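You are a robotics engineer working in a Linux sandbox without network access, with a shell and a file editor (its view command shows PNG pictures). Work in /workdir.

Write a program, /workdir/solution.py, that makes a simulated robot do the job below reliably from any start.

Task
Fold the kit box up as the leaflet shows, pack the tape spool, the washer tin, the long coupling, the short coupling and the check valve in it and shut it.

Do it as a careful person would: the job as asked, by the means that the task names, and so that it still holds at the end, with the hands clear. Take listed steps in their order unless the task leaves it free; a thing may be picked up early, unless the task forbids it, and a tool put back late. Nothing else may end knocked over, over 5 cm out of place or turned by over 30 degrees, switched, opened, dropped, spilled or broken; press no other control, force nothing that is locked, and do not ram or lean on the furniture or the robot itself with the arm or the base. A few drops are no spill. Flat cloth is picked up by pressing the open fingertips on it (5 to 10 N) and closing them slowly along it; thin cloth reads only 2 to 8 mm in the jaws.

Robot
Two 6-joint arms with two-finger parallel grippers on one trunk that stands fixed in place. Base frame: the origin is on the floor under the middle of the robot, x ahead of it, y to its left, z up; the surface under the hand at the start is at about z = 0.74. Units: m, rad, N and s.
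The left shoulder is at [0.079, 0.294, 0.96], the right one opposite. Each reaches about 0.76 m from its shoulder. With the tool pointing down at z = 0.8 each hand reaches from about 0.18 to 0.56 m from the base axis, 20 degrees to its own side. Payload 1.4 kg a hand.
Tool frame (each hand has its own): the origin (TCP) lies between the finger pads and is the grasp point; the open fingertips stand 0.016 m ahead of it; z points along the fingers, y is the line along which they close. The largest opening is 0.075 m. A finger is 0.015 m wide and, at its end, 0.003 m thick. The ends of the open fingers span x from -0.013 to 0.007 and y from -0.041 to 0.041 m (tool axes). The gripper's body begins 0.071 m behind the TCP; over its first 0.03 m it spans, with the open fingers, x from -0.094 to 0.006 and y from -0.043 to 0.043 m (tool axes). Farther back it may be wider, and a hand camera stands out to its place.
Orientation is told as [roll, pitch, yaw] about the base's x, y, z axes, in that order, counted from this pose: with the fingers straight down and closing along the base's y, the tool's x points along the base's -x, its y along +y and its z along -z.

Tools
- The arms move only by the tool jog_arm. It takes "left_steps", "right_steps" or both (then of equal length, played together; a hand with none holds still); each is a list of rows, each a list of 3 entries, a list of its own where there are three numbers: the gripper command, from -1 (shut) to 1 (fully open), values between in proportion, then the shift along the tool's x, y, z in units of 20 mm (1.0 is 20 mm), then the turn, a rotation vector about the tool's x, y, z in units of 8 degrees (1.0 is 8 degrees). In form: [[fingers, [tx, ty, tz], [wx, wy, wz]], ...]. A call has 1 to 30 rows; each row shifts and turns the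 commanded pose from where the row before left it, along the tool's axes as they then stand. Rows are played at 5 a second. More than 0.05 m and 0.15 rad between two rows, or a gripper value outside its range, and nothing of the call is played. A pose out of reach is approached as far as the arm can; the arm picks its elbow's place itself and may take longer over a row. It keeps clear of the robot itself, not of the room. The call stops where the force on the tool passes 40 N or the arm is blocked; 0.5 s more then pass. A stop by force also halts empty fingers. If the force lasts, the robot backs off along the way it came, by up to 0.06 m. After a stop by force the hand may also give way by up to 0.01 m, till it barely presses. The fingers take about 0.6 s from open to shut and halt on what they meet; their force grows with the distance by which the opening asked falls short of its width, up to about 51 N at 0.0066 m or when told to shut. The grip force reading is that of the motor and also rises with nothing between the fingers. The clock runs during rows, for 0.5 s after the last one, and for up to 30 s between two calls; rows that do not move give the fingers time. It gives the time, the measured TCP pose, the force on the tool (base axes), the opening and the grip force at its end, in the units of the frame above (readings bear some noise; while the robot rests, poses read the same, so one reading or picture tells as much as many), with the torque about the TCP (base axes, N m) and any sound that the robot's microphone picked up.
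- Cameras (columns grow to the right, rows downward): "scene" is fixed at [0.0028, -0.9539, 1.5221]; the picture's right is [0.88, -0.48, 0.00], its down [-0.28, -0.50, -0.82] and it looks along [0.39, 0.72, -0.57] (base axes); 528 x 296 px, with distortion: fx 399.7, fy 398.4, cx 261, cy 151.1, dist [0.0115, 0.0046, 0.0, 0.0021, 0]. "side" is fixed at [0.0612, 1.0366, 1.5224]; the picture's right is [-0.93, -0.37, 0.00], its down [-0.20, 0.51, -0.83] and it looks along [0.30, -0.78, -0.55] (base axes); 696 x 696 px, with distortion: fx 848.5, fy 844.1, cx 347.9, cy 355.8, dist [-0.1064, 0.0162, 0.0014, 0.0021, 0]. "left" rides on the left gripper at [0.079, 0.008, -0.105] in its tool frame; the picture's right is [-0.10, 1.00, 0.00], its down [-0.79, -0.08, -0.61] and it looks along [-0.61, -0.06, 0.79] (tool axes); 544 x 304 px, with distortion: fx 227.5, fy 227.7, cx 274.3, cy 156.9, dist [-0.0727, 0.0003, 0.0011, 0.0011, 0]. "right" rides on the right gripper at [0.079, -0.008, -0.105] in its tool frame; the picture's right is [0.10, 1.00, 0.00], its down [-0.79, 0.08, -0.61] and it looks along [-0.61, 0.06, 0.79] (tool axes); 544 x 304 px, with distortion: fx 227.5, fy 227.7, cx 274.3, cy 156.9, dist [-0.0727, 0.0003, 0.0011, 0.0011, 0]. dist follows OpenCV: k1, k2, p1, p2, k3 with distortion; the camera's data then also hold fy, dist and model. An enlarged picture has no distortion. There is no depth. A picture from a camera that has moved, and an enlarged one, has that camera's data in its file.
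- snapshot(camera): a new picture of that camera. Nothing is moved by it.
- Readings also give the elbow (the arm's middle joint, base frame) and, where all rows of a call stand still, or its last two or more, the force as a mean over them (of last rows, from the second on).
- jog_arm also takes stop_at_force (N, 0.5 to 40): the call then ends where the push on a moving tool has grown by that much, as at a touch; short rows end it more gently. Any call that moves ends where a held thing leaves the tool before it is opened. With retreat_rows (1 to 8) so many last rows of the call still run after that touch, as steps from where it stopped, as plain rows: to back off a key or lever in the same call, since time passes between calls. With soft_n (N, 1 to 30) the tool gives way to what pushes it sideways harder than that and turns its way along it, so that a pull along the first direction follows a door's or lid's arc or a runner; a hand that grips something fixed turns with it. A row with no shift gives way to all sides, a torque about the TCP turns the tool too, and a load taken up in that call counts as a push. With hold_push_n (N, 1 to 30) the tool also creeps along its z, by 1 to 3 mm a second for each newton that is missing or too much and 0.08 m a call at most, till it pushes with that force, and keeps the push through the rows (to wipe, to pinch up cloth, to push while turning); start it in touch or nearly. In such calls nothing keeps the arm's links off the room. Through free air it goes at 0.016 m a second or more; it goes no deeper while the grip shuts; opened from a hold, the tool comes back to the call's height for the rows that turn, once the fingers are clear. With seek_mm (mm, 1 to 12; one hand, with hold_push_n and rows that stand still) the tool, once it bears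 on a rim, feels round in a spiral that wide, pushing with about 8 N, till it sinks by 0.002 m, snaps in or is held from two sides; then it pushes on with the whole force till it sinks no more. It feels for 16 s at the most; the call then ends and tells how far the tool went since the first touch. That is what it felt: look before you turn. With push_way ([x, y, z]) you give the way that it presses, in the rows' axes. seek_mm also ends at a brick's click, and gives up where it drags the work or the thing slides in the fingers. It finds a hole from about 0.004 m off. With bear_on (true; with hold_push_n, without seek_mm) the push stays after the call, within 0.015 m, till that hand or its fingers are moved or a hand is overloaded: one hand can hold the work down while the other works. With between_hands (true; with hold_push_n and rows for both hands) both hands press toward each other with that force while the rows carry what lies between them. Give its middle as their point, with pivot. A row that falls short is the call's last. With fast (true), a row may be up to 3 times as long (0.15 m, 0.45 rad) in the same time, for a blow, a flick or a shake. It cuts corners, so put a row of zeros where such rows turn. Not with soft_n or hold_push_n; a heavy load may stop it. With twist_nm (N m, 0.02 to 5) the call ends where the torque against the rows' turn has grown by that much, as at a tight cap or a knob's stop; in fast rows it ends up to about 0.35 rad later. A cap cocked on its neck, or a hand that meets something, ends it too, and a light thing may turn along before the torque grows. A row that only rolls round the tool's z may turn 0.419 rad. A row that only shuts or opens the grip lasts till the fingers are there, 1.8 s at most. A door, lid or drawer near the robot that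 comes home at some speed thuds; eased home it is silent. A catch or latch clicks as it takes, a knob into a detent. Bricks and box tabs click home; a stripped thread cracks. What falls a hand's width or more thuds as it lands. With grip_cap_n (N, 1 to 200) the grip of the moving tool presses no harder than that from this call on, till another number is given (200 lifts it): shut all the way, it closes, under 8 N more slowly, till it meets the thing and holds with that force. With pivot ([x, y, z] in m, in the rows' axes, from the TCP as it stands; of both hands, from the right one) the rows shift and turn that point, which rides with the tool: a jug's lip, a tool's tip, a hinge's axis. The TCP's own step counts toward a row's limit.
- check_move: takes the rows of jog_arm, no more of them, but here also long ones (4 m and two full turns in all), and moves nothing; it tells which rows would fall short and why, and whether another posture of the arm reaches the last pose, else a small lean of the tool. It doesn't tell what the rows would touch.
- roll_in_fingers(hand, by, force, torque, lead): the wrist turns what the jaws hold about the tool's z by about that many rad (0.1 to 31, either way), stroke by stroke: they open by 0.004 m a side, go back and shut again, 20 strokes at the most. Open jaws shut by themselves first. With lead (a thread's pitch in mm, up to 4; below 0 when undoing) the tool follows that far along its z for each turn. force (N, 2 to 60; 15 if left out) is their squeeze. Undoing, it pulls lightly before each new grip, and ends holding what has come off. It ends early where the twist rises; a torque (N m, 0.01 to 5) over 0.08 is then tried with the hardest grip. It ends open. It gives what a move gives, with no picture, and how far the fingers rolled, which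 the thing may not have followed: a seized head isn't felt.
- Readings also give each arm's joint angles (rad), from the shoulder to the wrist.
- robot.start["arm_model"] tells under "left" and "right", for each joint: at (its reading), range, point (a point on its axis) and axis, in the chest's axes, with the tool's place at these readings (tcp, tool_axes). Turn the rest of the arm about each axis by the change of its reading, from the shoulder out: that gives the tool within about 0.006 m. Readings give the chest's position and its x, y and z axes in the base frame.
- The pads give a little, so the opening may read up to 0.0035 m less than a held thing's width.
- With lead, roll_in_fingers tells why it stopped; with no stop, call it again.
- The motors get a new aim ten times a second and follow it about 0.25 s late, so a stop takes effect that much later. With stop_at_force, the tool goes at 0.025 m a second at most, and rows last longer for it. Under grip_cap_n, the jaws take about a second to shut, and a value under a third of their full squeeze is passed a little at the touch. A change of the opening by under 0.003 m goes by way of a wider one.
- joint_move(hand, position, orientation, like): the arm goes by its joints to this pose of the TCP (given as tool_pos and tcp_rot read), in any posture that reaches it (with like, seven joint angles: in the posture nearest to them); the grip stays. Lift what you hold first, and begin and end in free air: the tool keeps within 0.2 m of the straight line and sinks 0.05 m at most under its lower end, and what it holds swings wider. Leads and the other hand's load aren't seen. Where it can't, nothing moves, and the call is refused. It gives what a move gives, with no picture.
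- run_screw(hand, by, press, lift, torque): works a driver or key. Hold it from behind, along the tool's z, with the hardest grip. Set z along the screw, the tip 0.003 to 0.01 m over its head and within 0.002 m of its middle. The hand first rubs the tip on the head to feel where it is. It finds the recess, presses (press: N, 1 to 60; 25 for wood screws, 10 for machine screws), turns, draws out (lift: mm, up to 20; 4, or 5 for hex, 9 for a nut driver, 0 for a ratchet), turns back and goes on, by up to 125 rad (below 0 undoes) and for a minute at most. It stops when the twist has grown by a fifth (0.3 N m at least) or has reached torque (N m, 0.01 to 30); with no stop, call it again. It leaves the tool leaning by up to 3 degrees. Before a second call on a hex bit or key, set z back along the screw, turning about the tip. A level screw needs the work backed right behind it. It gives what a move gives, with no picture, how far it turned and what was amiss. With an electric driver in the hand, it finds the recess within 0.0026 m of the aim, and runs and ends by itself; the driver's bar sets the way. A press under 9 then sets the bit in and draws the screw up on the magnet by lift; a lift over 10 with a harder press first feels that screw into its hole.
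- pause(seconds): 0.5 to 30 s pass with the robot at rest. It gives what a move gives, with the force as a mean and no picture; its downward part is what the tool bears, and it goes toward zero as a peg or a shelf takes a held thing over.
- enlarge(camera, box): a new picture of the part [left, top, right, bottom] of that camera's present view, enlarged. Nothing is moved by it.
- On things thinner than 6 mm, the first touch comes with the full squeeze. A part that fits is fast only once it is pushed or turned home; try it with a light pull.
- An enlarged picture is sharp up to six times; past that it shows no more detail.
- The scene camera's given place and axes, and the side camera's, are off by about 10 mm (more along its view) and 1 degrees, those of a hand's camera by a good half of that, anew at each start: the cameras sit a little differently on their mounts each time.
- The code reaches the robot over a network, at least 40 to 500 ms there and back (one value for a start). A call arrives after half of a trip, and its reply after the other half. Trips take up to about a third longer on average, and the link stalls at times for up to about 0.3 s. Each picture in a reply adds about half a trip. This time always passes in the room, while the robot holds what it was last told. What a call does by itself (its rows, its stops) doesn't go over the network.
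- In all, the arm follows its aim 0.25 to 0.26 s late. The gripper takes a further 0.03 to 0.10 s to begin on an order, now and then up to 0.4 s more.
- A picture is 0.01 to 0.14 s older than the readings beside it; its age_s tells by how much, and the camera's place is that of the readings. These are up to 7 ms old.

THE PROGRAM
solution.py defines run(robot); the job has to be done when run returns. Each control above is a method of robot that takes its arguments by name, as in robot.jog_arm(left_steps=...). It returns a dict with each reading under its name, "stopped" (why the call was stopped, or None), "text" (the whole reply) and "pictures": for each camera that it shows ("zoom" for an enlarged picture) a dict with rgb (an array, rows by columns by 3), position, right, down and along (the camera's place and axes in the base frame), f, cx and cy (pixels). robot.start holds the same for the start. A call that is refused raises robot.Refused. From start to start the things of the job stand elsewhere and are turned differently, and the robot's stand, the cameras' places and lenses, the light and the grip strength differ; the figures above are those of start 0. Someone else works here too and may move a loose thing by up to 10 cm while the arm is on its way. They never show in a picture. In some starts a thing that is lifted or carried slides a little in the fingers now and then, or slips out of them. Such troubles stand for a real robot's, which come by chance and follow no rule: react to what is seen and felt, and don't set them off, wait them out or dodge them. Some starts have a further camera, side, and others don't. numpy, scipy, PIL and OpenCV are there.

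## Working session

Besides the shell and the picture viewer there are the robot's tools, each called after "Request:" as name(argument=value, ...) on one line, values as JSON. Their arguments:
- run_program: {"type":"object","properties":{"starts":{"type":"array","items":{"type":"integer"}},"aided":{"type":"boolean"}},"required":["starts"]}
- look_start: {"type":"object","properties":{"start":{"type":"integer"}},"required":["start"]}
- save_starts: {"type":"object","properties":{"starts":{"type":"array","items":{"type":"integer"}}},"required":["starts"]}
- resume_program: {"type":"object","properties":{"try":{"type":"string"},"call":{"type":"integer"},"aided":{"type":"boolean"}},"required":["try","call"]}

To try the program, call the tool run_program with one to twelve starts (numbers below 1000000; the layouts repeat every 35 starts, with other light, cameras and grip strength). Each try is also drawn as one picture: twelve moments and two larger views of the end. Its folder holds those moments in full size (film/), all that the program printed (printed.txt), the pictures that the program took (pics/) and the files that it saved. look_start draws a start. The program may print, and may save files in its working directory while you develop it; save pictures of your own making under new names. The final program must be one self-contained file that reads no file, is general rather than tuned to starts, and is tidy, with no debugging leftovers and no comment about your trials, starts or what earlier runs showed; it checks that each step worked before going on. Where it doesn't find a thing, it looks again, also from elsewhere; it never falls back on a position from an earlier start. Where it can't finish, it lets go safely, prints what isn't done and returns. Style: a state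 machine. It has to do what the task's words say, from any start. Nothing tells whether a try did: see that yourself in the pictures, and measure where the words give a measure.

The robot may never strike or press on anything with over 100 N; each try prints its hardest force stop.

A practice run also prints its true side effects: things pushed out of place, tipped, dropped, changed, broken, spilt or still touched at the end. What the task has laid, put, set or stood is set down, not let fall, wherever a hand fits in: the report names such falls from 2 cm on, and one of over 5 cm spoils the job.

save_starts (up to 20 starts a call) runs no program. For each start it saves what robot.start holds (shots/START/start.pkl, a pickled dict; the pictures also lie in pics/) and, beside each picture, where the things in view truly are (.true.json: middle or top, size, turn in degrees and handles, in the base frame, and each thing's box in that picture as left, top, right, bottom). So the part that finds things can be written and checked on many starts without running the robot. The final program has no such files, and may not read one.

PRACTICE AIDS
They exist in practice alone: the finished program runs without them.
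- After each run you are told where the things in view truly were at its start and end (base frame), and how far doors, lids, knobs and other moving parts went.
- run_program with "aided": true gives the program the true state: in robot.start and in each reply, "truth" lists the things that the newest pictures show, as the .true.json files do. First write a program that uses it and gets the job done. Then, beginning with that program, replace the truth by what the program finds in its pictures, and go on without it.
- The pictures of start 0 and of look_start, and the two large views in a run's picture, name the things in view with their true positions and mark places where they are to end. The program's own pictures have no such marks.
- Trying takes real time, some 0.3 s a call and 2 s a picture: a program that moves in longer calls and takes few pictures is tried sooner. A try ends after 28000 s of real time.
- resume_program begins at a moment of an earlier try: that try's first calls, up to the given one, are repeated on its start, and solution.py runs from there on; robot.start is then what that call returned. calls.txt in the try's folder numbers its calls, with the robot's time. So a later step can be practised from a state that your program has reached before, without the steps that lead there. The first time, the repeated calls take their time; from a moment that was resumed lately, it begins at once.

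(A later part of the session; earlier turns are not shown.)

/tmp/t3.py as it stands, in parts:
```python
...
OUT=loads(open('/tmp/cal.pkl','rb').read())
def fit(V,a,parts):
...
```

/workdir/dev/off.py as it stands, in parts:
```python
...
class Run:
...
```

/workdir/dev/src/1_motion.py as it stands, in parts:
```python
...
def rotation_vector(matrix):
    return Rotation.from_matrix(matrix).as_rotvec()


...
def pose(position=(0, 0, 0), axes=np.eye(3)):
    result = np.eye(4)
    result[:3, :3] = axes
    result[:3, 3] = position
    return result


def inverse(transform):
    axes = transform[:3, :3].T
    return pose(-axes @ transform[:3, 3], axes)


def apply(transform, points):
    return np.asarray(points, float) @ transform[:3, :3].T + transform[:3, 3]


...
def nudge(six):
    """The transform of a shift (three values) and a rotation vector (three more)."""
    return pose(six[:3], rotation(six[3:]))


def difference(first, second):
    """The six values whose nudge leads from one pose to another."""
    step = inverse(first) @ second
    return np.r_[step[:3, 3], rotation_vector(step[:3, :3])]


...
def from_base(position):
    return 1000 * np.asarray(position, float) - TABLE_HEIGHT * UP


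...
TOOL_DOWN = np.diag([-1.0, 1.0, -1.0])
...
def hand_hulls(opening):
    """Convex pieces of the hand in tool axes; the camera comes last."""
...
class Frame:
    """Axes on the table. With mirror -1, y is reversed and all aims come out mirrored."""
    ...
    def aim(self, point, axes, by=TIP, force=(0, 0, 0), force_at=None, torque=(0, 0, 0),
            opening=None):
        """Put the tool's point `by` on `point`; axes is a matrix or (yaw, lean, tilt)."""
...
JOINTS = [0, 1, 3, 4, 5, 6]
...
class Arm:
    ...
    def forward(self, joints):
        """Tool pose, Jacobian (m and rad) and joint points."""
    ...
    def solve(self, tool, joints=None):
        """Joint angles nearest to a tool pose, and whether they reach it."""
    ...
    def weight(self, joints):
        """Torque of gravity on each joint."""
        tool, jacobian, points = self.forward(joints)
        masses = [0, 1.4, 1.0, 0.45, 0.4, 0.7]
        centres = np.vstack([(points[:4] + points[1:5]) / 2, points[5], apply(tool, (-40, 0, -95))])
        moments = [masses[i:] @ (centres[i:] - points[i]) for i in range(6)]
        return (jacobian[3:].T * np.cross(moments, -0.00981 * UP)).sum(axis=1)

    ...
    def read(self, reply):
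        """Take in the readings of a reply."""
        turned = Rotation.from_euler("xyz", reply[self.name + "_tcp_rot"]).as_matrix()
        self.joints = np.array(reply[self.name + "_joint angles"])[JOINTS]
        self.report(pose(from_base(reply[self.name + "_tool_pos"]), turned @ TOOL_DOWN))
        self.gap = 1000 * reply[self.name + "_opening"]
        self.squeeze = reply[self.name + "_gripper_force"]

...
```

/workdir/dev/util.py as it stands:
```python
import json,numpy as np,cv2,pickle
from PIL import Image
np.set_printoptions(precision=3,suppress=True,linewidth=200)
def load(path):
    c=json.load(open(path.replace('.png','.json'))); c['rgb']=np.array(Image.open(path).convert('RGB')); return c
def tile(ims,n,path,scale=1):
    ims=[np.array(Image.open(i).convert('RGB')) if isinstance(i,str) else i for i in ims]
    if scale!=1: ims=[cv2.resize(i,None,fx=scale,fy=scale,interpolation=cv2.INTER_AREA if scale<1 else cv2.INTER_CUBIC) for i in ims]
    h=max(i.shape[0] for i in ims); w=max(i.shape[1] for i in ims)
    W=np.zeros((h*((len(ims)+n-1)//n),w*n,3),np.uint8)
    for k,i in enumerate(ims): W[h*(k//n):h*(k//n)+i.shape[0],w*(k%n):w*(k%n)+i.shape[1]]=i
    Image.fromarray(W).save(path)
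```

```bash
cd /workdir; cat > /tmp/t5.py <<'E'
import sys; sys.path.insert(0,'/workdir/dev')
from off import *
for n in (13,2):
    R=Run(f'061_start{n}')
    for a in R.job.driver.arms:
        print(n,a.name,'axes',a.axes[:2].round(4).tolist())
        D=[]
        for c in R.calls:
            r=c['r']
            if a.name+'_joint angles' not in r or a.name+'_steps' not in c['args']: continue
            q=np.array(r[a.name+'_joint angles'])[JOINTS]; T=a.forward(q)[0]
            rep=pose(from_base(r[a.name+'_tool_pos']),Rotation.from_euler("xyz", r[a.name + "_tcp_rot"]).as_matrix()@TOOL_DOWN)
            D.append(np.r_[rep[:3,3],(rep-T)[:3,3],1000*rotation_vector(rep[:3,:3]@T[:3,:3].T)])
        D=np.array(D); print(' mean',D[:,3:].mean(0).round(2),'std',D[:,3:].std(0).round(2))
E
python /tmp/t5.py; cat dev/cal.py | head -80
```

```text
13 left axes [[0.0, 0.0, -1.0], [-0.2837, 0.9589, 0.0]]
 mean [ 0.04 -0.01 -0.01 -0.03 -0.06  0.11] std [0.27 0.25 0.28 1.   0.93 0.82]
13 right axes [[0.0, 0.0, 1.0], [0.0094, 1.0, 0.0]]
 mean [-0.05  0.1  -0.04 -0.15  0.02  0.23] std [0.23 0.24 0.21 0.88 1.3  1.08]
2 left axes [[0.0, 0.0, -1.0], [0.5434, 0.8395, 0.0]]
 mean [-0.02 -0.08 -0.03 -0.02 -0.28 -0.36] std [0.22 0.26 0.27 0.9  1.19 0.92]
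2 right axes [[0.0, 0.0, 1.0], [-0.5069, 0.862, 0.0]]
 mean [ 0.06 -0.03  0.03  0.09  0.13 -0.23] std [0.26 0.24 0.27 1.06 0.96 0.9 ]
import os,sys; sys.path.insert(0,'/workdir/dev'); from util import *
os.chdir('/tmp'); exec(open('/workdir/dev/lib0.py').read()); os.chdir('/workdir')
from scipy.optimize import least_squares
from scipy.ndimage import map_coordinates
half=[(0,-182.5),(33,-182.5),(35,-185.7),(67,-185.7),(69,-182.5),(86.5,-182.5),(89.5,-128),(95.2,-128),(95.2,-132),(131,-132),(141,-112),(141,-73.7),(142.2,-73.7),(142.2,73.7),(141,73.7),(141,112),(131,132),(95.2,132),(96,136),(104.5,141.5),(113,151),(121.5,164),(130,181),(130,247),(88,264),(88,271.5),(82.5,271.5),(70.5,313.3),(0,313.3)]
OUT=np.array(half+[(-x,y) for x,y in half[-2:0:-1]])/1000
def samples(poly,step=0.005):
    P=[];N=[]
    for a,b in zip(poly,np.roll(poly,-1,0)):
        L=np.linalg.norm(b-a)
        if L<0.009: continue
        n=int(L/step)
        for t in (np.arange(n)+.5)/n: P.append(a+(b-a)*t); N.append((b-a)/L)
    return np.c_[P,np.full(len(P),.003)],np.c_[N,np.zeros(len(P))]
SP,ST=samples(OUT)
def camT(c): return T_(c['position'],Rot.from_matrix(np.array([c['right'],c['down'],c['along']]).T).as_matrix())
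def proj(c,T,P):
    d=(P-T[:3,3])@T[:3,:3]; z=np.maximum(d[:,2],1e-3); x=d[:,0]/z; y=d[:,1]/z
    if 'dist' in c:
        k1,k2,p1,p2,_=c['dist']; r=np.minimum(x*x+y*y,3.5); g=1+k1*r+k2*r*r
        x,y=x*g+2*p1*x*y+p2*(r+2*x*x),y*g+p1*(r+2*y*y)+2*p2*x*y
    return np.c_[c['cx']+c['f']*x,c['cy']+c.get('fy',c['f'])*y]
def fit(c,B):
    im=c['rgb'].astype('f'); card=cv2.GaussianBlur(im[...,0]-im[...,2],(0,0),0.8); lum=im.mean(2); H,W=card.shape
    T0=camT(c); P=SP@B[:3,:3].T+B[:3,3]; D=ST@B[:3,:3].T; x=np.zeros(6); mk=lambda x:T0@T_(x[:3],rv(x[3:]))
    lv=np.percentile(card,90)
    for w in (40,25,15,8,4,3):
        u=proj(c,mk(x),P); t=proj(c,mk(x),P+D*1e-3)-u; t/=np.linalg.norm(t,axis=1)[:,None]; n=np.c_[-t[:,1],t[:,0]]
        s=np.arange(-w-3,w+3.01,.25); Q=u[:,None]+n[:,None]*s[None,:,None]
        pr=map_coordinates(card,[Q[...,1],Q[...,0]],order=1,mode='nearest'); pl=map_coordinates(lum,[Q[...,1],Q[...,0]],order=1,mode='nearest')
        g=(pr[:,8:-16]-pr[:,16:-8])*(pr[:,24:]<lv*.3)*(pl[:,24:]>.5*pl[:,:-24]); k=g.argmax(1)
        ok=(g.max(1)>lv*.25)&(u[:,0]>3)&(u[:,0]<W-4)&(u[:,1]>3)&(u[:,1]<H-4)
        m=(u+n*s[12:-12][k][:,None])[ok]
        r=least_squares(lambda x:np.r_[((proj(c,mk(x),P[ok])-m)*n[ok]).sum(1),x[:3]/.02,x[3:]/.1],x,loss='cauchy',f_scale=w/6); x=r.x
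    return mk(x),ok.sum(),np.median(np.abs(r.fun[:-6])),np.sqrt(np.diag(np.linalg.inv(r.jac.T@r.jac)))
if __name__=='__main__':
    d=pickle.load(open('runs/006_start13/rec.pkl','rb')); B=T_([0.3983,-0.1157,0.74],rv([0,0,-0.0062]))
    out=[];ims=[]
    for e in d['rec']:
        if e['kind']=='move': last=e; continue
        h=e['cam']; c=e['pic']
        if h not in('left','right') or 'dist' not in c: continue
        T,n,m,sd=fit(c,B); r=last['r']
        tool=T_(r[h+'_tool_pos'],Rot.from_euler('xyz',r[h+'_tcp_rot']).as_matrix()@R0)
        M=inv(tool)@camT(c); true=T@inv(M)
        out.append(dict(h=h,q=np.array(r[h+'_joint angles'])[J6],tool=tool,cam=T,M=M,cmd=last['cmd'][h],F=np.r_[r[h+'_force'],r[h+'_ft_torque']],sd=sd))
        if len(out)%2: print(h[0],out[-1]['q'].round(2),n,round(m,2),'dp',((true-tool)[:3,3]*1000).round(1),'dR',np.degrees(vr(true[:3,:3]@tool[:3,:3].T)).round(1))
        im=c['rgb'].copy()
        for u in proj(c,T,SP@B[:3,:3].T+B[:3,3]): cv2.circle(im,tuple(np.round(u).astype(int)),1,(255,0,0),-1)
        ims.append(im)
    pickle.dump(out,open('/tmp/cal.pkl','wb')); tile(ims[::8],3,'/tmp/o.png')
```

```bash
cd /workdir; cat > /tmp/t6.py <<'E'
import sys; sys.path.insert(0,'/tmp')
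from t3 import *
for n in (13,10,2,9):
    for a in OUT[0,n][2]:
        V=[v for v in OUT[0,n][1] if v['h']==a.name]
        s,X=fit(V,a,['off','mount','base','flex','back'])
        # model error at canonical postures
        out=[]
        for p in ((300,300,60),(450,300,60),(350,180,210),(400,0,60),(400,150,0)):
            T=Frame(mirror=a.side).aim(p,(0,),by=(0,0,0)).tool; q=a.solve(T)[0]
            t=nudge(X['base'])@a.forward(q+X['off']+X['flex']*a.weight(q))[0]
            out.append((t-T)[:3,3].round(0).astype(int).tolist())
        print(n,a.name,out)
        if n==2 and a.name=='left':
          for v in V:
            T=a.forward(v['q'])[0]; t=v['cam']@inverse(a.mount@nudge(X['mount']))
            print('   ',v['q'].round(2),T[:3,3].round(),(t-T)[:3,3].round(1),(1000*rotation_vector(t[:3,:3]@T[:3,:3].T)).round(), np.sqrt(np.diag(np.linalg.inv(v['info'])))[:3].round(1))
E
python /tmp/t6.py
```

```text
13 left [[3, 1, -2], [2, 0, -1], [0, -2, -3], [2, -3, -4], [4, -2, -3]]
13 right [[-1, 1, 3], [-1, 0, 2], [-1, -3, 1], [2, -9, -1], [0, -6, 2]]
10 left [[2, 1, -3], [0, 1, -3], [-1, -3, -4], [-2, -4, -6], [1, -2, -4]]
10 right [[-1, 2, -2], [0, 2, -1], [-2, 3, -2], [-1, 3, -3], [-1, 2, -2]]
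2 left [[1, 0, -4], [0, 0, -4], [-2, 5, -3], [0, 11, -5], [0, 6, -3]]
    [0.7  0.45 1.27 1.35 1.63 0.68] [331.  47. 237.] [-1.1 10.7 -5.4] [  5.  51. -79.] [1.2 1.4 0.5]
    [ 0.41  0.66  1.01  1.39  1.54 -0.36] [440. 145. 223.] [-0.3  5.  -5.2] [-15.  40. -77.] [0.9 1.1 0.3]
    [ 0.41  0.62  1.13  1.36  1.49 -1.16] [451. 160. 206.] [-0.4  2.8 -8.2] [-20.  46. -76.] [1.3 1.3 0.7]
    [ 0.19  0.75  1.11  1.28  1.14 -1.55] [500. 186. 160.] [ 1.  -0.6 -3.3] [-37.  15. -64.] [1.1 0.9 0.5]
    [ 0.56  0.59  1.4   0.86  1.75 -1.05] [488. 113. 170.] [  1.3   6.2 -10.9] [ 21.  59. -84.] [1.3 1.4 0.3]
    [ 0.29  0.41  1.65  0.69  1.37 -0.46] [463. 165. 162.] [-1.1  3.5 -8.5] [  2.  28. -88.] [0.8 0.7 0.3]
    [0.11 0.68 1.29 1.1  1.05 0.12] [454. 168. 167.] [ 0.   2.2 -2.5] [-37.  -5. -70.] [0.9 0.7 0.3]
    [0.6  0.4  1.62 0.74 1.81 0.54] [418.  76. 170.] [-2.8 10.4 -9.8] [ 28.  59. -88.] [1.  0.7 0.3]
    [0.55 0.7  1.3  1.4  1.82 0.59] [358. 138. 151.] [-0.   6.6 -0.6] [-22.  77. -61.] [1.4 1.3 0.4]
    [0.44 0.66 1.15 1.14 1.59 1.22] [466.  67. 189.] [-6.   5.  -7.2] [  4.  54. -86.] [2.  1.4 0.7]
    [0.42 0.88 0.91 1.35 1.57 0.42] [450. 105. 154.] [-0.9  6.3 -3. ] [-19.  47. -75.] [0.8 0.7 0.2]
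    [0.   0.07 1.72 1.26 1.57 0.01] [327. 299. 244.] [-2.9  0.3 -2.5] [-37.  40. -75.] [1.8 1.5 1.8]
    [-0.07  0.03  1.9   0.73  1.62  0.08] [411. 329. 221.] [ -3.5  -2.  -10.5] [-14.  40. -90.] [1.2 1.9 1.1]
    [-0.34  0.14  1.78  1.22  1.75  0.01] [301. 415. 216.] [ 1.2 -4.6 -4.7] [-73.  23. -73.] [1.6 1.8 2.1]
    [0.49 0.17 1.72 0.83 1.71 0.29] [395. 131. 223.] [-3.4  9.  -8.7] [ 21.  46. -87.] [1.1 0.8 0.4]
2 right [[1, -1, 0], [1, -1, 0], [1, -4, -2], [3, -9, -4], [1, -6, -1]]
9 left [[2, -2, -2], [1, -1, -1], [-1, -2, -1], [1, 0, -3], [2, -1, -1]]
9 right [[4, 1, -2], [3, -2, -2], [0, 3, -2], [0, 1, -4], [2, 1, -3]]
```

```bash
cd /workdir; cat > /tmp/t7.py <<'E'
import sys; sys.path.insert(0,'/tmp')
from t3 import *
FL=np.array([0,.5,1,6,9,0])/1000; BK=np.array([2,1.5,.5,1.5,3,2])/1000
def fit2(V,a,T,wt,place=False):
    G=[a.weight(v['q']) for v in V]; Wh=[np.linalg.cholesky(np.linalg.inv(np.linalg.inv(v['info'])+np.diag([.5]*3+[.002]*3)**2)).T for v in V]
    sp=np.array([.04]*6+[5]*3+[.01]*3+[10]*3+[.005,.005,.01]); x0=np.r_[np.zeros(12),0,0,-6,.003*a.side,-.019,0]
    tips=np.vstack(hand_hulls(0))
    def r(x):
        o,m,b=(x*sp+x0).reshape(3,6)
        return np.r_[np.ravel([w@difference(v['cam'],nudge(b)@a.forward(v['q']+o+FL*gg-BK*v['d'])[0]@a.mount@nudge(m)) for v,w,gg in zip(V,Wh,G)]),
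           [wt*(apply(nudge(b)@a.forward(q+o+FL*a.weight(q)-BK*d)[0],tips)[:,2].min()-3) for q,d,f in T]]
    x=np.zeros(len(sp))
    for _ in range(3):
        r0=r(x); J=np.transpose([(r(x+e*.01)-r0)/.01 for e in np.eye(len(x))]); x=x-np.linalg.solve(J.T@J+np.eye(len(x)),J.T@r0+x)
    return r(x)[:-len(T)].std(),r(x)[-len(T):]/wt,(x*sp+x0).reshape(3,6),np.sqrt(np.diag(np.linalg.inv(J.T@J+np.eye(len(x)))))*sp
for n in (13,10,2,9):
    R=Run(f'061_start{n}')
    for a in OUT[0,n][2]:
        V=[v for v in OUT[0,n][1] if v['h']==a.name]; T=[]
        for c in R.calls:
            w=c['arms'][a.name]
            if c['name']=='jog_arm' and w['wrench'][2]<-1: a.read(c['r']); T.append((a.joints,w['heading'],-w['wrench'][2]))
        s,z,X,sd=fit2(V,a,T,1e-3); print(n,a.name,round(s,2),[int(t[2]) for t in T],z.round(1),X[1,:3].round(1),sd[6:9].round(1))
        s,z,X,sd=fit2(V,a,[t for t in T if t[2]==10],2); print('      ',round(s,2),z.round(1),X[1,:3].round(1),sd[6:9].round(1),X[2].round(3))
E
python /tmp/t7.py
```

```text
13 left 0.72 [4, 10, 20, 4, 4, 10, 20, 4] [-3.2 -3.9 -5.  -3.4  1.9  1.2  0.3  1.9] [ 4.3  4.3 -1.3] [1.2 0.6 0.6]
       0.75 [-2.7  2.2] [ 4.9  3.7 -0.5] [1.2 0.5 0.4] [-0.903 -5.418 -7.786  0.002 -0.022 -0.001]
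13 right 0.66 [4, 10, 20, 4] [ 0.5 -0.1 -1.4  0.4] [ 4.9  2.4 -3.3] [1.3 0.7 0.7]
       0.67 [-0.] [ 4.9  2.3 -3.3] [1.3 0.6 0.5] [12.872 -6.094 -0.633 -0.002 -0.018  0.003]
10 left 0.64 [4, 10, 20, 4, 4, 10, 20, 4] [-3.8 -4.6 -5.5 -4.1  1.3  0.7 -0.9  1.1] [ 1.3  2.1 -6.6] [1.2 0.6 0.6]
       0.69 [-2.9  2.2] [ 1.9  1.2 -5.5] [1.2 0.4 0.4] [-6.298  0.373 -5.166  0.003 -0.02   0.002]
10 right 0.81 [4, 10, 20, 4] [-1.1 -1.6 -2.7 -1.2] [-4.6  2.9 -1.3] [1.2 0.6 0.7]
       0.83 [-0.4] [-4.6  2.3 -0.4] [1.2 0.5 0.5] [-0.919  2.517 -2.942 -0.003 -0.016 -0.   ]
2 left 0.62 [4, 10, 20, 4, 4, 10, 20, 4] [-4.8 -5.8 -7.5 -4.9  0.1 -0.9 -3.  -0.1] [-0.  -1.4 -5.6] [1.2 0.6 0.6]
       0.74 [-3.   1.8] [ 0.3 -2.8 -3.8] [1.2 0.4 0.4] [15.165  3.514 -6.274 -0.001 -0.022 -0.004]
2 right 0.71 [4, 10, 20, 4] [-2.4 -3.8 -5.6 -3. ] [ -4.    9.  -11.4] [1.2 0.8 0.9]
       0.8 [-0.6] [-4.1  7.2 -9.2] [1.2 0.6 0.5] [13.948 -1.397  1.911 -0.004 -0.016  0.004]
9 left 0.6 [4, 10, 20, 4, 4, 10, 20, 4] [-2.7 -3.2 -4.1 -2.7  2.4  1.8 -0.4  2.1] [ 1.9 -3.   7. ] [1.2 0.6 0.6]
       0.61 [-2.6  2.3] [ 2.6 -3.3  7.4] [1.2 0.5 0.4] [ 2.982  2.991 -7.277  0.001 -0.02  -0.   ]
9 right 0.75 [4, 10, 20, 4] [-1.2 -1.6 -2.4 -1.3] [ 4.3 -1.7  5.6] [1.2 0.7 0.8]
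       0.76 [-0.3] [ 4.3 -2.4  6.5] [1.2 0.6 0.5] [-2.19  -5.387 -2.845 -0.005 -0.017 -0.002]
```

```bash
cd /workdir; cat dev/lib2.py; cat dev/e11.py
```

```text
import base64
TIP=(-1.5,0,16); KEYS='cmd qc qd dirs des tr F w model'.split()
class X(Bot2):
    def __init__(s,robot):
        s.calls=0; s.stage=None
        if STATE:
            s.__dict__.update(pickle.loads(base64.b64decode(STATE))); s.robot=robot; s.r=robot.start; s.rec=[]; s.kin={h:Kin(s.model,h) for h in s.cmd}
            s.cams={k:dict(v,rgb=np.zeros(v['rgb'])) for k,v in s.cams.items()}
        else:
            super().__init__(robot); s.model={'arm_model':robot.start['arm_model']}
            for t in robot.start['truth']: s.tr[t['name']]=t
        s.find()
    def mark(s,name):
        log('==',name); pickle.dump(dict({k:getattr(s,k) for k in KEYS},stage=name,calls=s.calls+len(s.rec),cams={k:dict(v,rgb=v['rgb'].shape) for k,v in s.cams.items()}),open(f'state_{name}.pkl','wb'))
    def find(s):
        k=s.tr['kit box']; s.B=np.r_[k['centre'][:2],.74]; s.yaw=k['yaw']; s.RB=rv([0,0,np.radians(s.yaw)])
    def at(s,p): return s.B+s.RB@np.array(p,float)/1000
    def W(s,p,o,pt=TIP,F=(0,0,0),**k): return W(s.at(p),s.RB@ori(*o),pt,F=s.RB@np.array(F,float),**k)
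    def ang(s,n): return s.tr['kit box '+n]['now']
    def pic(s,p=(0,0,30),r=.2,cam='side'): s.zoom(cam,s.at(p),r)
    def angles(s):
        new={n[8:]:t['now'] for n,t in s.tr.items() if 'now' in t}; old=getattr(s,'old',{}); s.old=new
        k=s.tr['kit box']; pose=k['centre']+[k['yaw'],k['tilt']]; ch=pose!=getattr(s,'op',0); s.op=pose
        return ' '.join(f"{''.join(w[0] for w in n.split())}={a}" for n,a in new.items() if abs(a-old.get(n,0))>=.7),pose if ch else ''
def hold(b,h,p,o,P=18):
    b.mv(cap=200,**{h:[b.W((*p,80),o,w=0),b.W((*p,10),o)]})
    b.mv(step=.004,tag='hold',**{h:[b.W((*p,3),o),b.W((*p,1),o,F=(0,0,-P/2)),b.W((*p,0),o,F=(0,0,-P))]}); b.held=h,p,o
def unhold(b,h,p,o):
    b.mv(**{h:[b.W((*p,2),o,F=(0,0,-6)),b.W((*p,6),o),b.W((*p,90),o)]})
def home(b,h):
    sg=1 if h=='left' else -1
    b.mv(step=.035,cap=200,**{h:W([.33,sg*.3,.9],ori(-sg*45),w=0)})
def trial(b,h,E,n,yaw,name,cap,Fi,e,g=4,lean=0,P=18,T=12,w=73,N=9):
    n=np.r_[n,0.]; sg=np.sign(ori(yaw)[:,1]@n); ta=lambda w:(-1.5,-sg*w/2,16); tb=lambda w:(-1.5,sg*w/2,16); O=lambda t:(yaw,lean,sg*(t+e)); t0=-5.5
    A=lambda z:np.r_[E,z]-g*n; out=[]; loc=lambda p:(b.point(h,p)-b.B)@b.RB*1000
    def st():
        ww=b.r[h+'_opening']*1000; a=loc(ta(ww)); c=loc(tb(ww))
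        out.append(f"t{np.degrees(np.arcsin((a-c)[2]/ww)):.1f} a{b.ang(name)} w{ww:.1f} S{b.r[h+'_gripper_force']:.0f}")
    b.find()
    b.mv(cap=200,**{h:[b.W(A(60),O(t0),ta(w),w=w),b.W(A(8),O(t0),ta(w))]})
    b.mv(step=.004,**{h:[b.W(A(0),O(t0),ta(w)),b.W(A(-.5),O(t0),ta(w),F=(0,0,-P/2)),b.W(A(-1),O(t0),ta(w),F=(0,0,-P))]}); st()
    b.mv(cap=cap,**{h:[b.W(A(-1),O(t0+6*u),ta(w-min(15,30*u)),F=n*Fi*u-[0,0,P],fp=(0,sg*(-33+min(u,.75)*80),16),w=w-30*u) for u in np.arange(1,N+1)/N]}); st()
    w1=b.r[h+'_opening']*1000; PB=loc(tb(w1))
    for T in range(3,T+1,7):
        b.mv(turn=.04,cap=cap+T%2*.3,**{h:[b.W(PB,O(T-e),tb(w1),F=n*Fi-[0,0,P],w=0)]}); st()
        if b.r[h+'_gripper_force']<3: break
        w2=b.r[h+'_opening']*1000; PB=PB-n*(w1-w2); w1=w2
    b.mv(**{h:[b.W(PB,O(T-e),tb(w1),F=(0,0,-10),w=w1+5),b.W(PB,O(T-e),tb(w1+5),F=(0,0,-4)),b.W(PB+[0,0,10],O(T-e),tb(w1+5),w=w1+15),b.W(PB+[0,0,60],O(10),tb(w1))]})
    return ' | '.join(out[1:]),b.ang(name)
def run(robot):
    b=X(robot); S=[k[2:] for k in globals() if k.startswith('s_')]
    try:
        for n in S[S.index(b.stage) if b.stage else 0:]: b.mark(n); globals()['s_'+n](b)
    except Halt: b.pic()
    finally: b.save()
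UP=np.array([0,0,1.])
def cs(a): return np.cos(np.radians(a)),np.sin(np.radians(a))
HINGE={'fw':(None,(0,-76.5),(-1,0)),'wt':('fw',(0,-127.5),(-1,0)),'iw':('wt',(0,-134.2),(-1,0)),'bw':(None,(0,76.5),(1,0)),'lid':('bw',(0,127.5),(1,0)),'flap':('lid',(0,270.5),(1,0))}
for sx in(-1,1):
    HINGE['side',sx]=(None,(sx*91.5,0),(0,-sx)); HINGE['wing',sx]=('lid',(sx*86.9,0),(0,-sx))
    for sy in(-1,1): HINGE['ear',sx,sy]=(('side',sx),(0,sy*73),(sy,0))
def frame(name,*a):
    if name is None: return np.eye(4)
    par,p,ax=HINGE[name]; p=np.r_[p,1.5]; R=rv(np.r_[ax,0]*np.radians(a[-1]))
    return frame(par,*a[:-1])@T_(p-R@p,R)
def on(b,Fr,p,z,x,lean=0,**k):
    z=np.r_[z,0.]; x=np.r_[x,0.]; R=np.c_[x,np.cross(z,x),z]@rv([0,-np.radians(lean),0]); k['F']=b.RB@np.array(k.get('F',(0,0,0)),float)
    return W(b.at((Fr@np.r_[p,1.5,1])[:3]),b.RB@Fr[:3,:3]@R,TIP,**k)
def shift(x=0,y=0,z=0): return T_((x,y,z))
def lift(b,h,E,n,yaw,name,lean=0,w=73,need=12):
    for cap,P in ((15,19),(15,19),(17,21),(17,22),(15,19)):
        o,r=trial(b,h,E,n,yaw,name,cap,0,.5,lean=lean,w=w,P=P,T=38); log(name,cap,o[-75:],r)
        if r>need: break
    b.find()
def push(b,h,C,n,yaw,name,L=51,lean=0,tilt=0,last=19,end=160,cycles=3):
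    n=np.r_[n,0.]; sg=np.sign(ori(yaw)[:,1]@n); o=(yaw,lean,sg*tilt); a0=b.ang(name); C=np.r_[C,1.5]; ov=min(14,L*cs(a0)[1]-1)
    def E(a,k=1):
        c,s=cs(a); e=max(0,40-a); f=(2.7+a/70)/cs(90-a-e)[0]*k
        return b.W(C+L*(UP*s-n*c)-UP*ov-n*3,o,(-1.5,sg*3,16),F=f*(n*cs(e)[0]+UP*cs(e)[1]))
    def P(a,r,f):
        c,s=cs(a); t=n*s+UP*c
        return b.W(C+r*(UP*s-n*c)-1.5*t,o,(-1.5,sg*3,16),F=f*t)
    S=C-n*(L+10)
    b.mv(cap=200,**{h:[b.W(S+UP*75,o,w=0),b.W(S+UP*(L*cs(a0)[1]-ov),o)]})
    b.mv(step=.005,**{h:[E(a0,0),E(a0,.5),E(a0+5),E(a0+15),E(max(45,a0+20))]})
    b.mv(step=.008,tag='p80',**{h:[E(60),E(80)]})
    r=L-12
    if not cycles: b.mv(step=.008,tag='p90',**{h:[E(92,1.2)]*2}); b.mv(tag='up',**{h:[E(70,.4),E(45,0),E(30,0),b.W(C-n*L+UP*80,o)]})
    for i in range(cycles):
        if i: b.mv(**{h:[P(60,80,0),P(60,r,0)]})
        b.mv(step=.01,tag='press',**{h:[P(a,r,f) for a,f in ((90,2 if i else 4),(110,4),(125,6),(140,7),(end,8),(end,last),(end,last))]})
        b.mv(step=.008,tag='up',**{h:[P(end,r,4),P(130,r-3,2),P(110,r-5,1),P(90,r-5,0),P(70,r-5,0),P(80,85,0)]})
def go(b,h,w,**k):
    """turn by way of yaw 0 when the half turn is near"""
    mid=[]
    if np.linalg.norm(vr(b.des[h][:3,:3].T@w.T[:3,:3]))>2.2: mid=[W((b.des[h][:3,3]+w.T[:3,3])/2,ori(0),(0,0,0))]
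    b.mv(step=.035,turn=.13,cap=200,**{h:mid+[w]},**k)
def about(p,ax,a):
    p=np.array(p,float); R=rv(np.array(ax,float)*np.radians(a)); return T_(p-R@p,R)
def ear(b,h,sx,sy):
    b.find(); x=(0,sy*sx); lean,r,e0,out=(15,36,-15,5) if sx>0 else (0,27,14,20)
    P=lambda s,e,z=0,o=0,**k:on(b,shift(x=sx*o,z=z)@frame(('ear',sx,sy),s,e),(sx*119,sy*(73+r)),(-sx,0),x,lean,**k)
    go(b,h,P(88,e0,45,out,w=72)); b.mv(**{h:[P(88,e0,0,out)]})
    b.mv(cap=30,tag='clamp',**{h:[P(87,e0,0,out/2,w=30)]+[P(87,e0,w=0)]*4})
    b.mv(tag='ear',**{h:[P(87,e) for e in (*range(25,146,15),150,130,110,90,110,130,150)]})
    b.mv(cap=200,tag='back',**{h:[P(87,e) for e in range(130,75,-10)]+[P(88,80,w=35)]*3+[P(88,80,50)]})
HL=('left',(-10,58),(-10,10,26)); HR=('right',(-10,-30),(10,10,-26))
def s_sides(b):
    b.mv(right=b.W((100,-60,90),(90,8),w=0),cap=200)
    hold(b,*HL,P=21)
    push(b,'right',(91.5,-50),(-1,0),90,'right side',lean=5,tilt=3,last=25); push(b,'right',(-91.5,-50),(1,0),90,'left side',lean=5,last=22)
    h,p,o=HL; b.find(); b.fake=(.384,-.04); b.mv(step=.01,tag='drag',left=[b.W((p[0],p[1]+y,0),o,F=(0,3*min(1,y/10),-12)) for y in (0,10,105)]); b.find(); unhold(b,*HL)
def s_ears(b):
    b.find(); H=('left',(0,112),HL[2]); hold(b,*H,P=13); ear(b,'right',1,-1); ear(b,'right',-1,-1); unhold(b,*H)
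    b.find(); H=('right',(0,-112),HR[2]); go(b,'right',b.W((*H[1],90),H[2],w=0)); hold(b,*H,P=13)
    ear(b,'left',1,1); ear(b,'left',-1,1); unhold(b,*H)
def s_tilt(b):
    b.find(); home(b,'left'); h='right'
    P=lambda s,t,z=0,**k:on(b,shift(z=z)@about((0,-76.5,1.5),(1,0,0),t)@frame(('side',-1),s),(-116,-12),(1,0),(0,-1),0,**k)
    go(b,h,P(88,0,55,w=50)); b.mv(right=[P(88,0)]); b.mv(cap=200,tag='clamp',right=[P(90,0,w=0)]*4)
    b.mv(tag='t50',right=[P(90,t,F=(0,0,-3)) for t in (5,15,25,35,45,55)])
    b.mv(tag='back',right=[P(90,t) for t in (40,25,10,0)]+[P(90,0,w=35)]*3+[P(90,0,60)])
def s_roll(b):
    H=('left',(-10,45),HL[2])
    b.find(); go(b,'right',b.W((-10,-160,100),(0,0,-15),w=0)); go(b,'left',b.W((*H[1],100),H[2],w=0)); hold(b,*H,P=20); a0=b.ang('front wall')
    def Q(y,z,t=0,w=0,F=(0,0)): return b.W((-30,y,z),(0,22,t),(3,w/2,16),F=(0,*F),w=w)
    def A(a,t,f=2):
        c,s=cs(a); d=cs(t); return Q(-76.5-106*c-20*d[1]-6*d[0],1.5+106*s-20*d[0]+6*d[1],t,F=(f*s+f*c*.5,f*c*.7))
    def B(p,w,f=4.5,fy=1,r=30):
        c,s=cs(p); return Q(-76.5+r*s-2*c,53+r*c+2*s,0,w,F=(f*max(c,0)+fy,-f*s))
    b.mv(right=[Q(-205,60,-35),Q(-195,22,-35),A(a0,-35,0)])
    b.mv(step=.01,tag='a90',right=[A(a0+8,-35),A(45,-32),A(60,-25),A(75,-12),A(90,0)])
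    b.mv(step=.01,tag='b60',right=[B(0,0),B(30,20),B(60,55)]); b.mv(step=.007,tag='b90',right=[B(90,60)]); b.pic()
    b.mv(step=.007,tag='b120',right=[Q(-47,38,0,60,(1.5,-8))]*2+[Q(-47,36,0,38,(1.5,-8))]*2)
    for w in (28,):
        b.mv(step=.007,tag='down',right=[Q(-80+w,14,0,w,(2,-9))]*3)
        b.mv(step=.007,tag='squeeze',right=[Q(-73,14,F=(2,-2))]*6)
def s_seat(b):
    def Q(y,z,t=0,w=0,F=(0,0),**k): return b.W((-30,y,z),(0,22,t),(3,0,16),F=(0,*F),w=w,**k)
    b.mv(step=.007,tag='up',right=[Q(-71,14,0,16,(2,0))]*2+[Q(-71,31,0,16,(2,3))]*2); b.mv(cap=30,tag='clamp',right=[Q(-73,31,F=(2,0))]*5)
    for t in (8,16,24):
        b.mv(turn=.05,tag=f't{t}',right=[Q(-73-10*cs(t)[1],31,t,F=(0,-8),M=(-.5,0,0))])
    b.pic(); b.mv(cap=200,tag='open',right=[Q(-70,31,10,w=20),Q(-66,31,w=35),Q(-66,90,w=35)]); b.pic()
def s_end(b): pass
```

```bash
cd /workdir; cat dev/e12.py; echo -------; cat dev/e18.py; echo -------; cat dev/e20.py; echo ------; cat dev/lib1.py
```

```text
OL=(-10,10,26); OR=(10,10,-26)
def s_end(b):
    b.find(); unhold(b,'left',(-10,45),OL); home(b,'left')
    T=lambda z,f=0:b.W((0,-70,z),(80,5),F=(0,0,-f),w=0)
    b.mv(right=[T(90),T(60)]); b.mv(step=.005,tag='top',right=[T(54,10),T(53,20),T(53,20)]); b.mv(tag='off',right=[T(54,5),T(56),T(90)])
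def s_lift(b):
    h='left'
    for E,n,yaw,name,lean in (((-130,214),(1,0),-90,'left lid wing',0),((130,214),(-1,0),-90,'right lid wing',12),((15,313.3),(0,-1),0,'lid flap',0)): lift(b,h,E,n,yaw,name,lean,65)
def s_wings(b):
    b.find(); H=('right',(0,145),OR); go(b,'left',b.W((0,290,90),(-30,5),w=0)); go(b,'right',b.W((*H[1],100),OR,w=0)); hold(b,*H,P=21)
    push(b,'left',(-86.9,222),(1,0),-90,'left lid wing',43,lean=22,last=10,end=170,cycles=1)
    b.mv(left=b.W((0,250,100),(-90,12)))
    push(b,'left',(86.9,222),(-1,0),-90,'right lid wing',43,lean=22,last=10,end=170,cycles=1)
    push(b,'left',(0,270.5),(0,-1),0,'lid flap',43,lean=10,last=12,end=175,cycles=1); unhold(b,*H); b.pic((0,150,30))
def s_end2(b): pass
-------
OL=(-10,10,26); OR=(10,10,-26)
def s_wings(b):
    b.find(); H=('right',(0,145),OR); go(b,'left',b.W((0,290,90),(-30,5),w=0)); go(b,'right',b.W((*H[1],100),OR,w=0)); hold(b,*H,P=21)
    push(b,'left',(-86.9,222),(1,0),-90,'left lid wing',43,lean=22,last=10,end=170,cycles=1)
    b.mv(left=b.W((0,250,100),(-90,12)))
    push(b,'left',(86.9,222),(-1,0),-90,'right lid wing',43,lean=22,last=10,end=170,cycles=1)
    push(b,'left',(0,270.5),(0,-1),0,'lid flap',43,lean=10,cycles=0); unhold(b,*H); b.pic((0,150,30))
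def s_tilt2(b):
    b.find(); home(b,'right'); h='left'; d=(np.array([.352,-.03,.74])-b.B)@b.RB*1000
    P=lambda s,t,z=0,u=0,**k:on(b,shift(d[0]*u,d[1]*u,z)@about((0,76.5,1.5),(-1,0,0),t)@frame(('side',-1),s),(-116,-15),(1,0),(0,1),0,**k)
    go(b,h,P(90,0,65,w=50)); b.mv(left=[P(90,0)]); b.mv(cap=200,tag='clamp',left=[P(90,0,w=0)]*4)
    b.mv(tag='t50',left=[P(90,t,F=(0,0,-3)) for t in (5,15,25,35,45)]); b.fake=(.36,-.055)
    b.mv(tag='back',left=[P(90,t,0,1-t/40) for t in (40,25,10,0)]+[P(90,0,0,1,w=35)]*3+[P(90,0,120,1)])
SLOT={'tape spool':(-44,18),'washer tin':(42,22),'long coupling':(-3,-25),'short coupling':(45,-32),'check valve':(-48,-36)}
def s_pack(b):
    b.find(); home(b,'left')
    for name,h,yaw,w,z in (('tape spool','left',-90,52,4),('washer tin','left',-90,42,4),('check valve','right',-70,21,8),('short coupling','right',-99,33,2),('long coupling','right',-59,33,2)):
        c=np.r_[b.tr[name]['centre'][:2],.74]-[0,.006*(name[0]=='s'),0]; le=5 if SLOT[name][0]<-20 else 20; R=ori(yaw,le); P=lambda u,**k:W(c+UP*(z+u)/1000,R,TIP,**k); S=lambda u,**k:b.W((*SLOT[name],z+3+u),(0,le),**k)
        Z=120 if h=='left' else 75; go(b,h,P(Z,w=min(75,w+24))); b.mv(**{h:[P(45)]}); b.mv(step=.012,**{h:[P(0)]});  b.mv(cap=25,tag=name,**{h:[P(0,w=0)]*6})
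        b.mv(**{h:[P(Z),S(Z)]}); b.mv(step=.012,tag='set',**{h:[S(15),S(0,F=(0,0,-2))]}); b.mv(cap=200,**{h:[S(0,w=w+14)]*3+[S(Z)]}); b.find()
        if name in('washer tin','long coupling'): home(b,h)
    b.pic()
def lidframe(a,l): return frame('lid',a,l)@shift(y=127.5,z=1.5)
G=lambda b,y,z,t=0,f=(0,0),**k:b.W((0,y,z),(0,10,t),F=(0,*f),**k)
def B(b,p,f=2,fy=0,r=105):
    c,s=cs(p); return G(b,76.5-r*s+4*c,52.5+r*c+2*s,min(25,p+5),(-f*c-fy,-f*s),w=0)
def s_raise(b):
    b.find(); a0=b.ang('back wall')
    def A(a,t,f=1.2):
        c,s=cs(a); d=cs(t); return G(b,76.5+195*c-22*d[1]+8*d[0],1.5+195*s-22*d[0]-8*d[1],t,(-f*s-f*c*.5,f*c*.7),w=0)
    go(b,'left',G(b,335,130,45,w=0)); go(b,'right',G(b,-73,100,w=30)); b.mv(right=[G(b,-73,30)]); b.mv(tag='hold',right=[G(b,-73,30,w=0)]*4+[G(b,-73,30,f=(0,-10))])
    b.mv(left=[G(b,320,55,50),A(a0,50,0)]); b.mv(step=.015,tag='a90',left=[A(a0+8,48),A(45,35),A(60,25),A(75,12),A(90,0)])
    b.mv(tag='b15',left=[B(b,0),B(b,10)])
    b.mv(tag='leave',right=[G(b,-73,30)]+[G(b,-73,30,w=30)]*3+[G(b,-75,68),G(b,-115,68,-30),G(b,-100,42,-35,w=0),G(b,-83,38,-35)]); b.find()
    b.mv(tag='b62',left=[B(b,p) for p in(25,40,50,62)]); b.pic()
def s_tuck(b):
    b.find()
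    def T(p,v,f=0,o=0):
        Fr=frame('flap',88,p+2,v); e=(p+v-180)*.7 if p+v<180 else 0
        return b.W((Fr@[0,270.5+32,-o,1])[:3],(0,10,-38),(3,2,16),F=np.r_[0,cs(e)]*f,w=0)
    b.mv(right=[G(b,-120,45,-38),G(b,-125,115,-38),T(64,50,0,14)])
    S=((64,50,0),(64,62,2),(64,75,3.5),(65,88,5),(66,102,6))
    b.mv(step=.006,tag='fold',right=[T(*x) for x in S],left=[B(b,p,2+f*.25,f*.4) for p,v,f in S]); b.pic()
    b.mv(step=.006,tag='down',right=[T(p,102,6) for p in (69,72,75,78)],left=[B(b,p,4,2.5) for p in (69,72,75,78)]); b.pic()
    b.mv(step=.008,tag='back',right=[T(78,98,2),G(b,-85,72,-38),G(b,-110,72,-38),G(b,-105,35,-35),G(b,-83,35,-35)],left=[B(b,78,4,1)]); b.pic()
    b.mv(step=.01,tag='b90',left=[B(b,90,7,1)]); b.mv(step=.01,tag='press',left=[B(b,90,9,4)]); b.pic()
    b.mv(step=.01,tag='off',left=[B(b,90),G(b,-25,80,25),G(b,100,200)]); home(b,'right'); b.mv(tag='end',left=G(b,150,200)); b.pic((0,50,50))
def s_end3(b): pass
-------
OL=(-10,10,26); OR=(10,10,-26)
def s_wings(b):
    b.find(); H=('right',(0,145),OR); go(b,'left',b.W((0,290,90),(-30,5),w=0)); go(b,'right',b.W((*H[1],100),OR,w=0)); hold(b,*H,P=21)
    push(b,'left',(-86.9,222),(1,0),-90,'left lid wing',43,lean=22,last=10,end=170,cycles=1)
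    b.mv(left=b.W((0,250,100),(-90,12)))
    push(b,'left',(86.9,222),(-1,0),-90,'right lid wing',43,lean=22,last=10,end=170,cycles=1)
    push(b,'left',(0,270.5),(0,-1),0,'lid flap',43,lean=10,cycles=0); unhold(b,*H); b.pic((0,150,30))
def s_tilt2(b):
    b.find(); home(b,'right'); h='left'; d=(np.array([.352,-.03,.74])-b.B)@b.RB*1000
    P=lambda s,t,z=0,u=0,**k:on(b,shift(d[0]*u,d[1]*u,z)@about((0,76.5,1.5),(-1,0,0),t)@frame(('side',-1),s),(-116,-15),(1,0),(0,1),0,**k)
    go(b,h,P(90,0,65,w=50)); b.mv(left=[P(90,0)]); b.mv(cap=200,tag='clamp',left=[P(90,0,w=0)]*4)
    b.mv(tag='t50',left=[P(90,t,F=(0,0,-3)) for t in (5,15,25,35,45)]); b.fake=(.36,-.055)
    b.mv(tag='back',left=[P(90,t,0,1-t/40) for t in (40,25,10,0)]+[P(90,0,0,1,w=35)]*3+[P(90,0,120,1)])
SLOT={'tape spool':(-44,18),'washer tin':(42,22),'long coupling':(-3,-25),'short coupling':(45,-32),'check valve':(-48,-36)}
def s_pack(b):
    b.find(); home(b,'left')
    for name,h,yaw,w,z in (('tape spool','left',-90,52,4),('washer tin','left',-90,42,4),('check valve','right',-70,21,8),('short coupling','right',-99,33,2),('long coupling','right',-59,33,2)):
        c=np.r_[b.tr[name]['centre'][:2],.74]-[0,.006*(name[0]=='s'),0]; le=5 if SLOT[name][0]<-20 else 20; R=ori(yaw,le); P=lambda u,**k:W(c+UP*(z+u)/1000,R,TIP,**k); S=lambda u,**k:b.W((*SLOT[name],z+3+u),(0,le),**k)
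        Z=120 if h=='left' else 75; go(b,h,P(Z,w=min(75,w+24))); b.mv(**{h:[P(45)]}); b.mv(step=.012,**{h:[P(0)]});  b.mv(cap=25,tag=name,**{h:[P(0,w=0)]*6})
        b.mv(**{h:[P(Z),S(Z)]}); b.mv(step=.012,tag='set',**{h:[S(15),S(0,F=(0,0,-2))]}); b.mv(cap=200,**{h:[S(0,w=w+14)]*3+[S(Z)]}); b.find()
        if name in('washer tin','long coupling'): home(b,h)
    b.pic()
def lidframe(a,l): return frame('lid',a,l)@shift(y=127.5,z=1.5)
G=lambda b,y,z,t=0,f=(0,0),**k:b.W((0,y,z),(0,10,t),F=(0,*f),**k)
def B(b,p,f=2,fy=0,r=105):
    c,s=cs(p); return G(b,76.5-r*s+4*c,52.5+r*c+2*s,min(25,p+5),(-f*c-fy,-f*s),w=0)
def s_raise(b):
    b.find(); a0=b.ang('back wall')
    def A(a,t,f=1.2):
        c,s=cs(a); d=cs(t); return G(b,76.5+195*c-22*d[1]+8*d[0],1.5+195*s-22*d[0]-8*d[1],t,(-f*s-f*c*.5,f*c*.7),w=0)
    go(b,'left',G(b,335,130,45,w=0)); go(b,'right',G(b,-73,100,w=30)); b.mv(right=[G(b,-73,30)]); b.mv(tag='hold',right=[G(b,-73,30,w=0)]*4+[G(b,-73,30,f=(0,-10))])
    b.mv(left=[G(b,320,55,50),A(a0,50,0)]); b.mv(step=.015,tag='a90',left=[A(a0+8,48),A(45,35),A(60,25),A(75,12),A(90,0)])
    b.mv(tag='b15',left=[B(b,0),B(b,10)])
    b.mv(tag='leave',right=[G(b,-73,30)]+[G(b,-73,30,w=30)]*3+[G(b,-75,68),G(b,-115,68,-30),G(b,-100,42,-35,w=0),G(b,-83,38,-35)]); b.find()
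    b.mv(tag='b62',left=[B(b,p) for p in(25,40,50,62)]); b.pic()
def s_tuck(b):
    b.find(); FP=(-1.5,3,16); LP=(-1.5,37.5,16); loc=lambda h,p:(b.point(h,p)-b.B)@b.RB*1000
    T=lambda y,z,f=0,g=0:b.W((0,y,z),(0,10,-32),FP,F=(0,f,-g),w=0)
    K=lambda y,z,f=0,t=31,g=0:b.W((0,y,z),(0,10,t),LP,F=(0,-f,-g),M=b.RB@[g*.066,0,0],w=75)
    b.mv(right=[G(b,-120,45,-35),G(b,-125,125,-35),T(-70,128)])
    b.mv(step=.008,tag='on',right=[T(-69,112),T(-73,96,.3,1),T(-76,82,.7,1.3)])
    b.mv(tag='behind',left=[G(b,0,135,25),K(95,110),K(92,60),K(90,40),K(83,40)]); b.pic()
    for y,f in ((-72,2),(-66,3.5),(-60,4.5),(-55,5),(-53,5.4),(-53,6),(-53,6.6),(-53,7.3),(-53,8)):
        b.mv(step=.006,tag='fold',right=[T(y,80,f,1.3)],left=[K(82,40,f,31,max(0,f-4))]); F=loc('right',FP); L=loc('left',LP); log(F.round(),L.round())
        if L[1]-F[1]<135: break
    b.pic()
    b.mv(step=.006,turn=.03,tag='down',right=[T(y-4,64,f,1.5)],left=[K(82,40,f,21,4)]); b.pic()
    b.mv(step=.006,tag='relax',right=[T(-70,64,0,0)],left=[K(84,40,0,21,3)]); b.pic()
    b.mv(tag='top',right=[T(-85,70),T(-80,105),T(-52,100),T(-52,85)])
    b.mv(step=.01,tag='b90',right=[T(-54,54,0,6)],left=[K(95,70)]); b.pic(); b.mv(step=.01,tag='press',right=[T(-54,54,0,11)]); b.pic()
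    b.mv(step=.01,tag='off',right=[T(-54,56),T(-54,80),T(-100,200)]); b.pic(); home(b,'right'); b.mv(tag='end',left=G(b,150,200)); b.pic((0,50,50))
def s_end3(b): pass
------
DEBUG=0
KP=np.array([80,80,80,10,10,10.])
CAL=dict(left=np.array([21,0,7,-27,43,-51])/1000,right=np.array([-27,19,-13,34,-10.5,60])/1000)
def grav(k,q):
    T,J,P=k.fk(q,True); A=J[3:].T
    ms=[(1,1.4,(P[1]+P[2])/2),(2,1.0,(P[2]+P[3])/2),(3,0.45,(P[3]+P[4])/2),(4,0.4,P[5]),(5,0.7,(T@[-0.04,0,-0.095,1])[:3])]
    return np.array([sum(A[i]@np.cross(c-P[i],[0,0,-9.81*m]) for l,m,c in ms if l>=i) for i in range(6)])
def ori(yaw,lean=0,tilt=0):
    """lean: body toward the camera side; tilt: +y finger lower"""
    return rpy(0,0,yaw)@rv([np.radians(tilt),0,0])@rv([0,-np.radians(lean),0])
class W:
    """waypoint: tool point pt (mm) at P, orientation R, force F exerted at fp (mm), opening w (mm)"""
    def __init__(s,P,R,pt=(0,0,16),F=(0,0,0),fp=None,w=None,M=(0,0,0)):
        s.T=T_(np.array(P)-R@np.array(pt)/1000,R); s.w=w
        s.F=np.r_[F,np.cross(R@np.array(pt if fp is None else fp)/1000,F)+M]
class Bot2(Bot):
    def __init__(s,robot):
        super().__init__(robot); s.qc={h:s.qm(h) for h in s.kin}; s.qd=dict(s.qc); s.dirs={h:np.zeros(6) for h in s.kin}
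        s.des={h:s.true(h) for h in s.kin}; s.tr={}; s.F={h:np.zeros(6) for h in s.kin}; s.w={h:s.r[h+'_opening']*1000 for h in s.kin}
    def qm(s,h): return s.kin[h].ik(s.pose(h),s.q(h))[0]
    def off(s,h,q): return CAL[h]+np.array([0,0,0,.012,0,0])*grav(s.kin[h],q)
    def true(s,h): q=s.qm(h); return s.kin[h].fk(q+s.off(h,q))
    def point(s,h,pt): return (s.true(h)@np.r_[np.array(pt)/1000,1])[:3]
    def plan(s,h,way,step=0.02,turn=None):
        k=s.kin[h]; out=[]; cur=s.cmd[h]; qd=s.qd[h]; first=True; F0=s.F[h]
        for w in way:
            L=s.line(s.des[h],w.T,step,turn or min(.1,step*8))
            if w.w is not None: s.w[h]=w.w
            for i,P in enumerate(L):
                o=s.off(h,qd); q,e=k.ik(P,qd+o)
                if e>2e-3: log('UNREACHABLE',h,P[:3,3],e,q); raise Halt
                q=q-o; d=np.where(np.abs(q-qd)>3e-4,np.sign(q-qd),s.dirs[h]); s.dirs[h]=d
                J=k.fk(q,True)[1]; Fi=F0+(w.F-F0)*(i+1)/len(L); g=grav(k,q); lim=lambda F:F/max(1,np.linalg.norm(J[:3]@(J.T@F/KP))/.118); Fi=lim(Fi)
                fr=((np.array([6,6.5,6.5,19,17,12])+np.array([0,2.1,2.3,3,3,0])*np.abs(g-J.T@Fi))*d+np.array([0,-.42,0,-3,0,0])*g)/1000
                for qc in ([qd+fr+J.T@lim(F0)/KP] if first else [])+[q+fr+J.T@Fi/KP]:
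                    C=k.fk(qc); out+=[(T,s.w[h]) for T in s.line(cur,C,0.045,0.14)]; cur=C; s.qc[h]=qc
                if DEBUG: log("IMP",h,d,np.linalg.solve(J.T,KP*(qc-q)).round(1))
                first=False; qd=q
            s.des[h]=w.T; F0=w.F
        s.qd[h]=qd; s.F[h]=F0; return out+[out[-1]]
    def play(s,paths,depth=0,**kw):
        n=max(len(p) for p in paths.values())
        for k in range(0,n,30):
            a={}
            for h,p in paths.items():
                rows=[]
                for i in range(k,min(n,k+30)):
                    T,w=p[min(i,len(p)-1)]; D=inv(s.cmd[h])@T; s.cmd[h]=T
                    rows.append([float(np.clip(w/37.5-1,-1,1)),(D[:3,3]/0.02).tolist(),(np.degrees(vr(D[:3,:3]))/8).tolist()])
                a[h+'_steps']=rows
            s.r=s.robot.jog_arm(**a,**kw)
            s.rec.append(dict(kind='move',cmd=dict(s.cmd),r={k:v for k,v in s.r.items() if k not in('pictures',)}))
            x=[l for l in s.r['text'].split('\n') if not l.startswith(('left_','right_','chest','clock')) and 'allow a turn' not in l and 'stops so far' not in l]
            if x: log('   TEXT',x)
            if s.r['stopped'] and depth<4:
                import re; i=k+int(re.search(r'stopped in row (\d+)',s.r['text'])[1]); rest={}
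                for h in s.kin:
                    p=paths.get(h,[(s.cmd[h],s.w[h])]); rest[h]=p[min(i,len(p)-1):]; s.cmd[h]=s.pose(h)
                L={h:[(T,p[0][1]) for T in s.line(s.cmd[h],p[0][0],.03,.1)] for h,p in rest.items()}; m=max(map(len,L.values()))
                return s.play({h:[(s.cmd[h],L[h][0][1])]*(m-len(L[h]))+L[h]+rest[h] for h in L},depth+1,**kw)
            if s.r['stopped'] or 'out of reach' in s.r['text']: raise Halt
    def mv(s,step=0.02,tag='',turn=None,cap=None,**ways):
        s.play({h:s.plan(h,w if isinstance(w,list) else [w],step,turn) for h,w in ways.items()},**({'grip_cap_n':cap} if cap else {}))
        for t in s.r.get('truth',[]): s.tr[t['name']]=t
        for h in ways:
            s.rec[-1].setdefault('x',{})[h]=dict(qc=s.qc[h],qd=s.qd[h],qm=s.qm(h),dirs=s.dirs[h])
            T=s.true(h)
            if tag: log(tag,h[0],'e',*((T-s.des[h])[:3,3]*1000).round().astype(int),'F',*np.round(s.r[h+'_force']).astype(int),'w',round(s.r[h+'_opening']*1000,1),s.r[h+'_gripper_force'],*s.angles())
    def angles(s):
        tr=s.r.get('truth',[])
        return ' '.join(f"{t['name'][8:]}={t['now']}" for t in tr if abs(t.get('now',0))>=1),[t['centre']+[t['yaw'],t['tilt']] for t in tr if t['name']=='kit box']
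```

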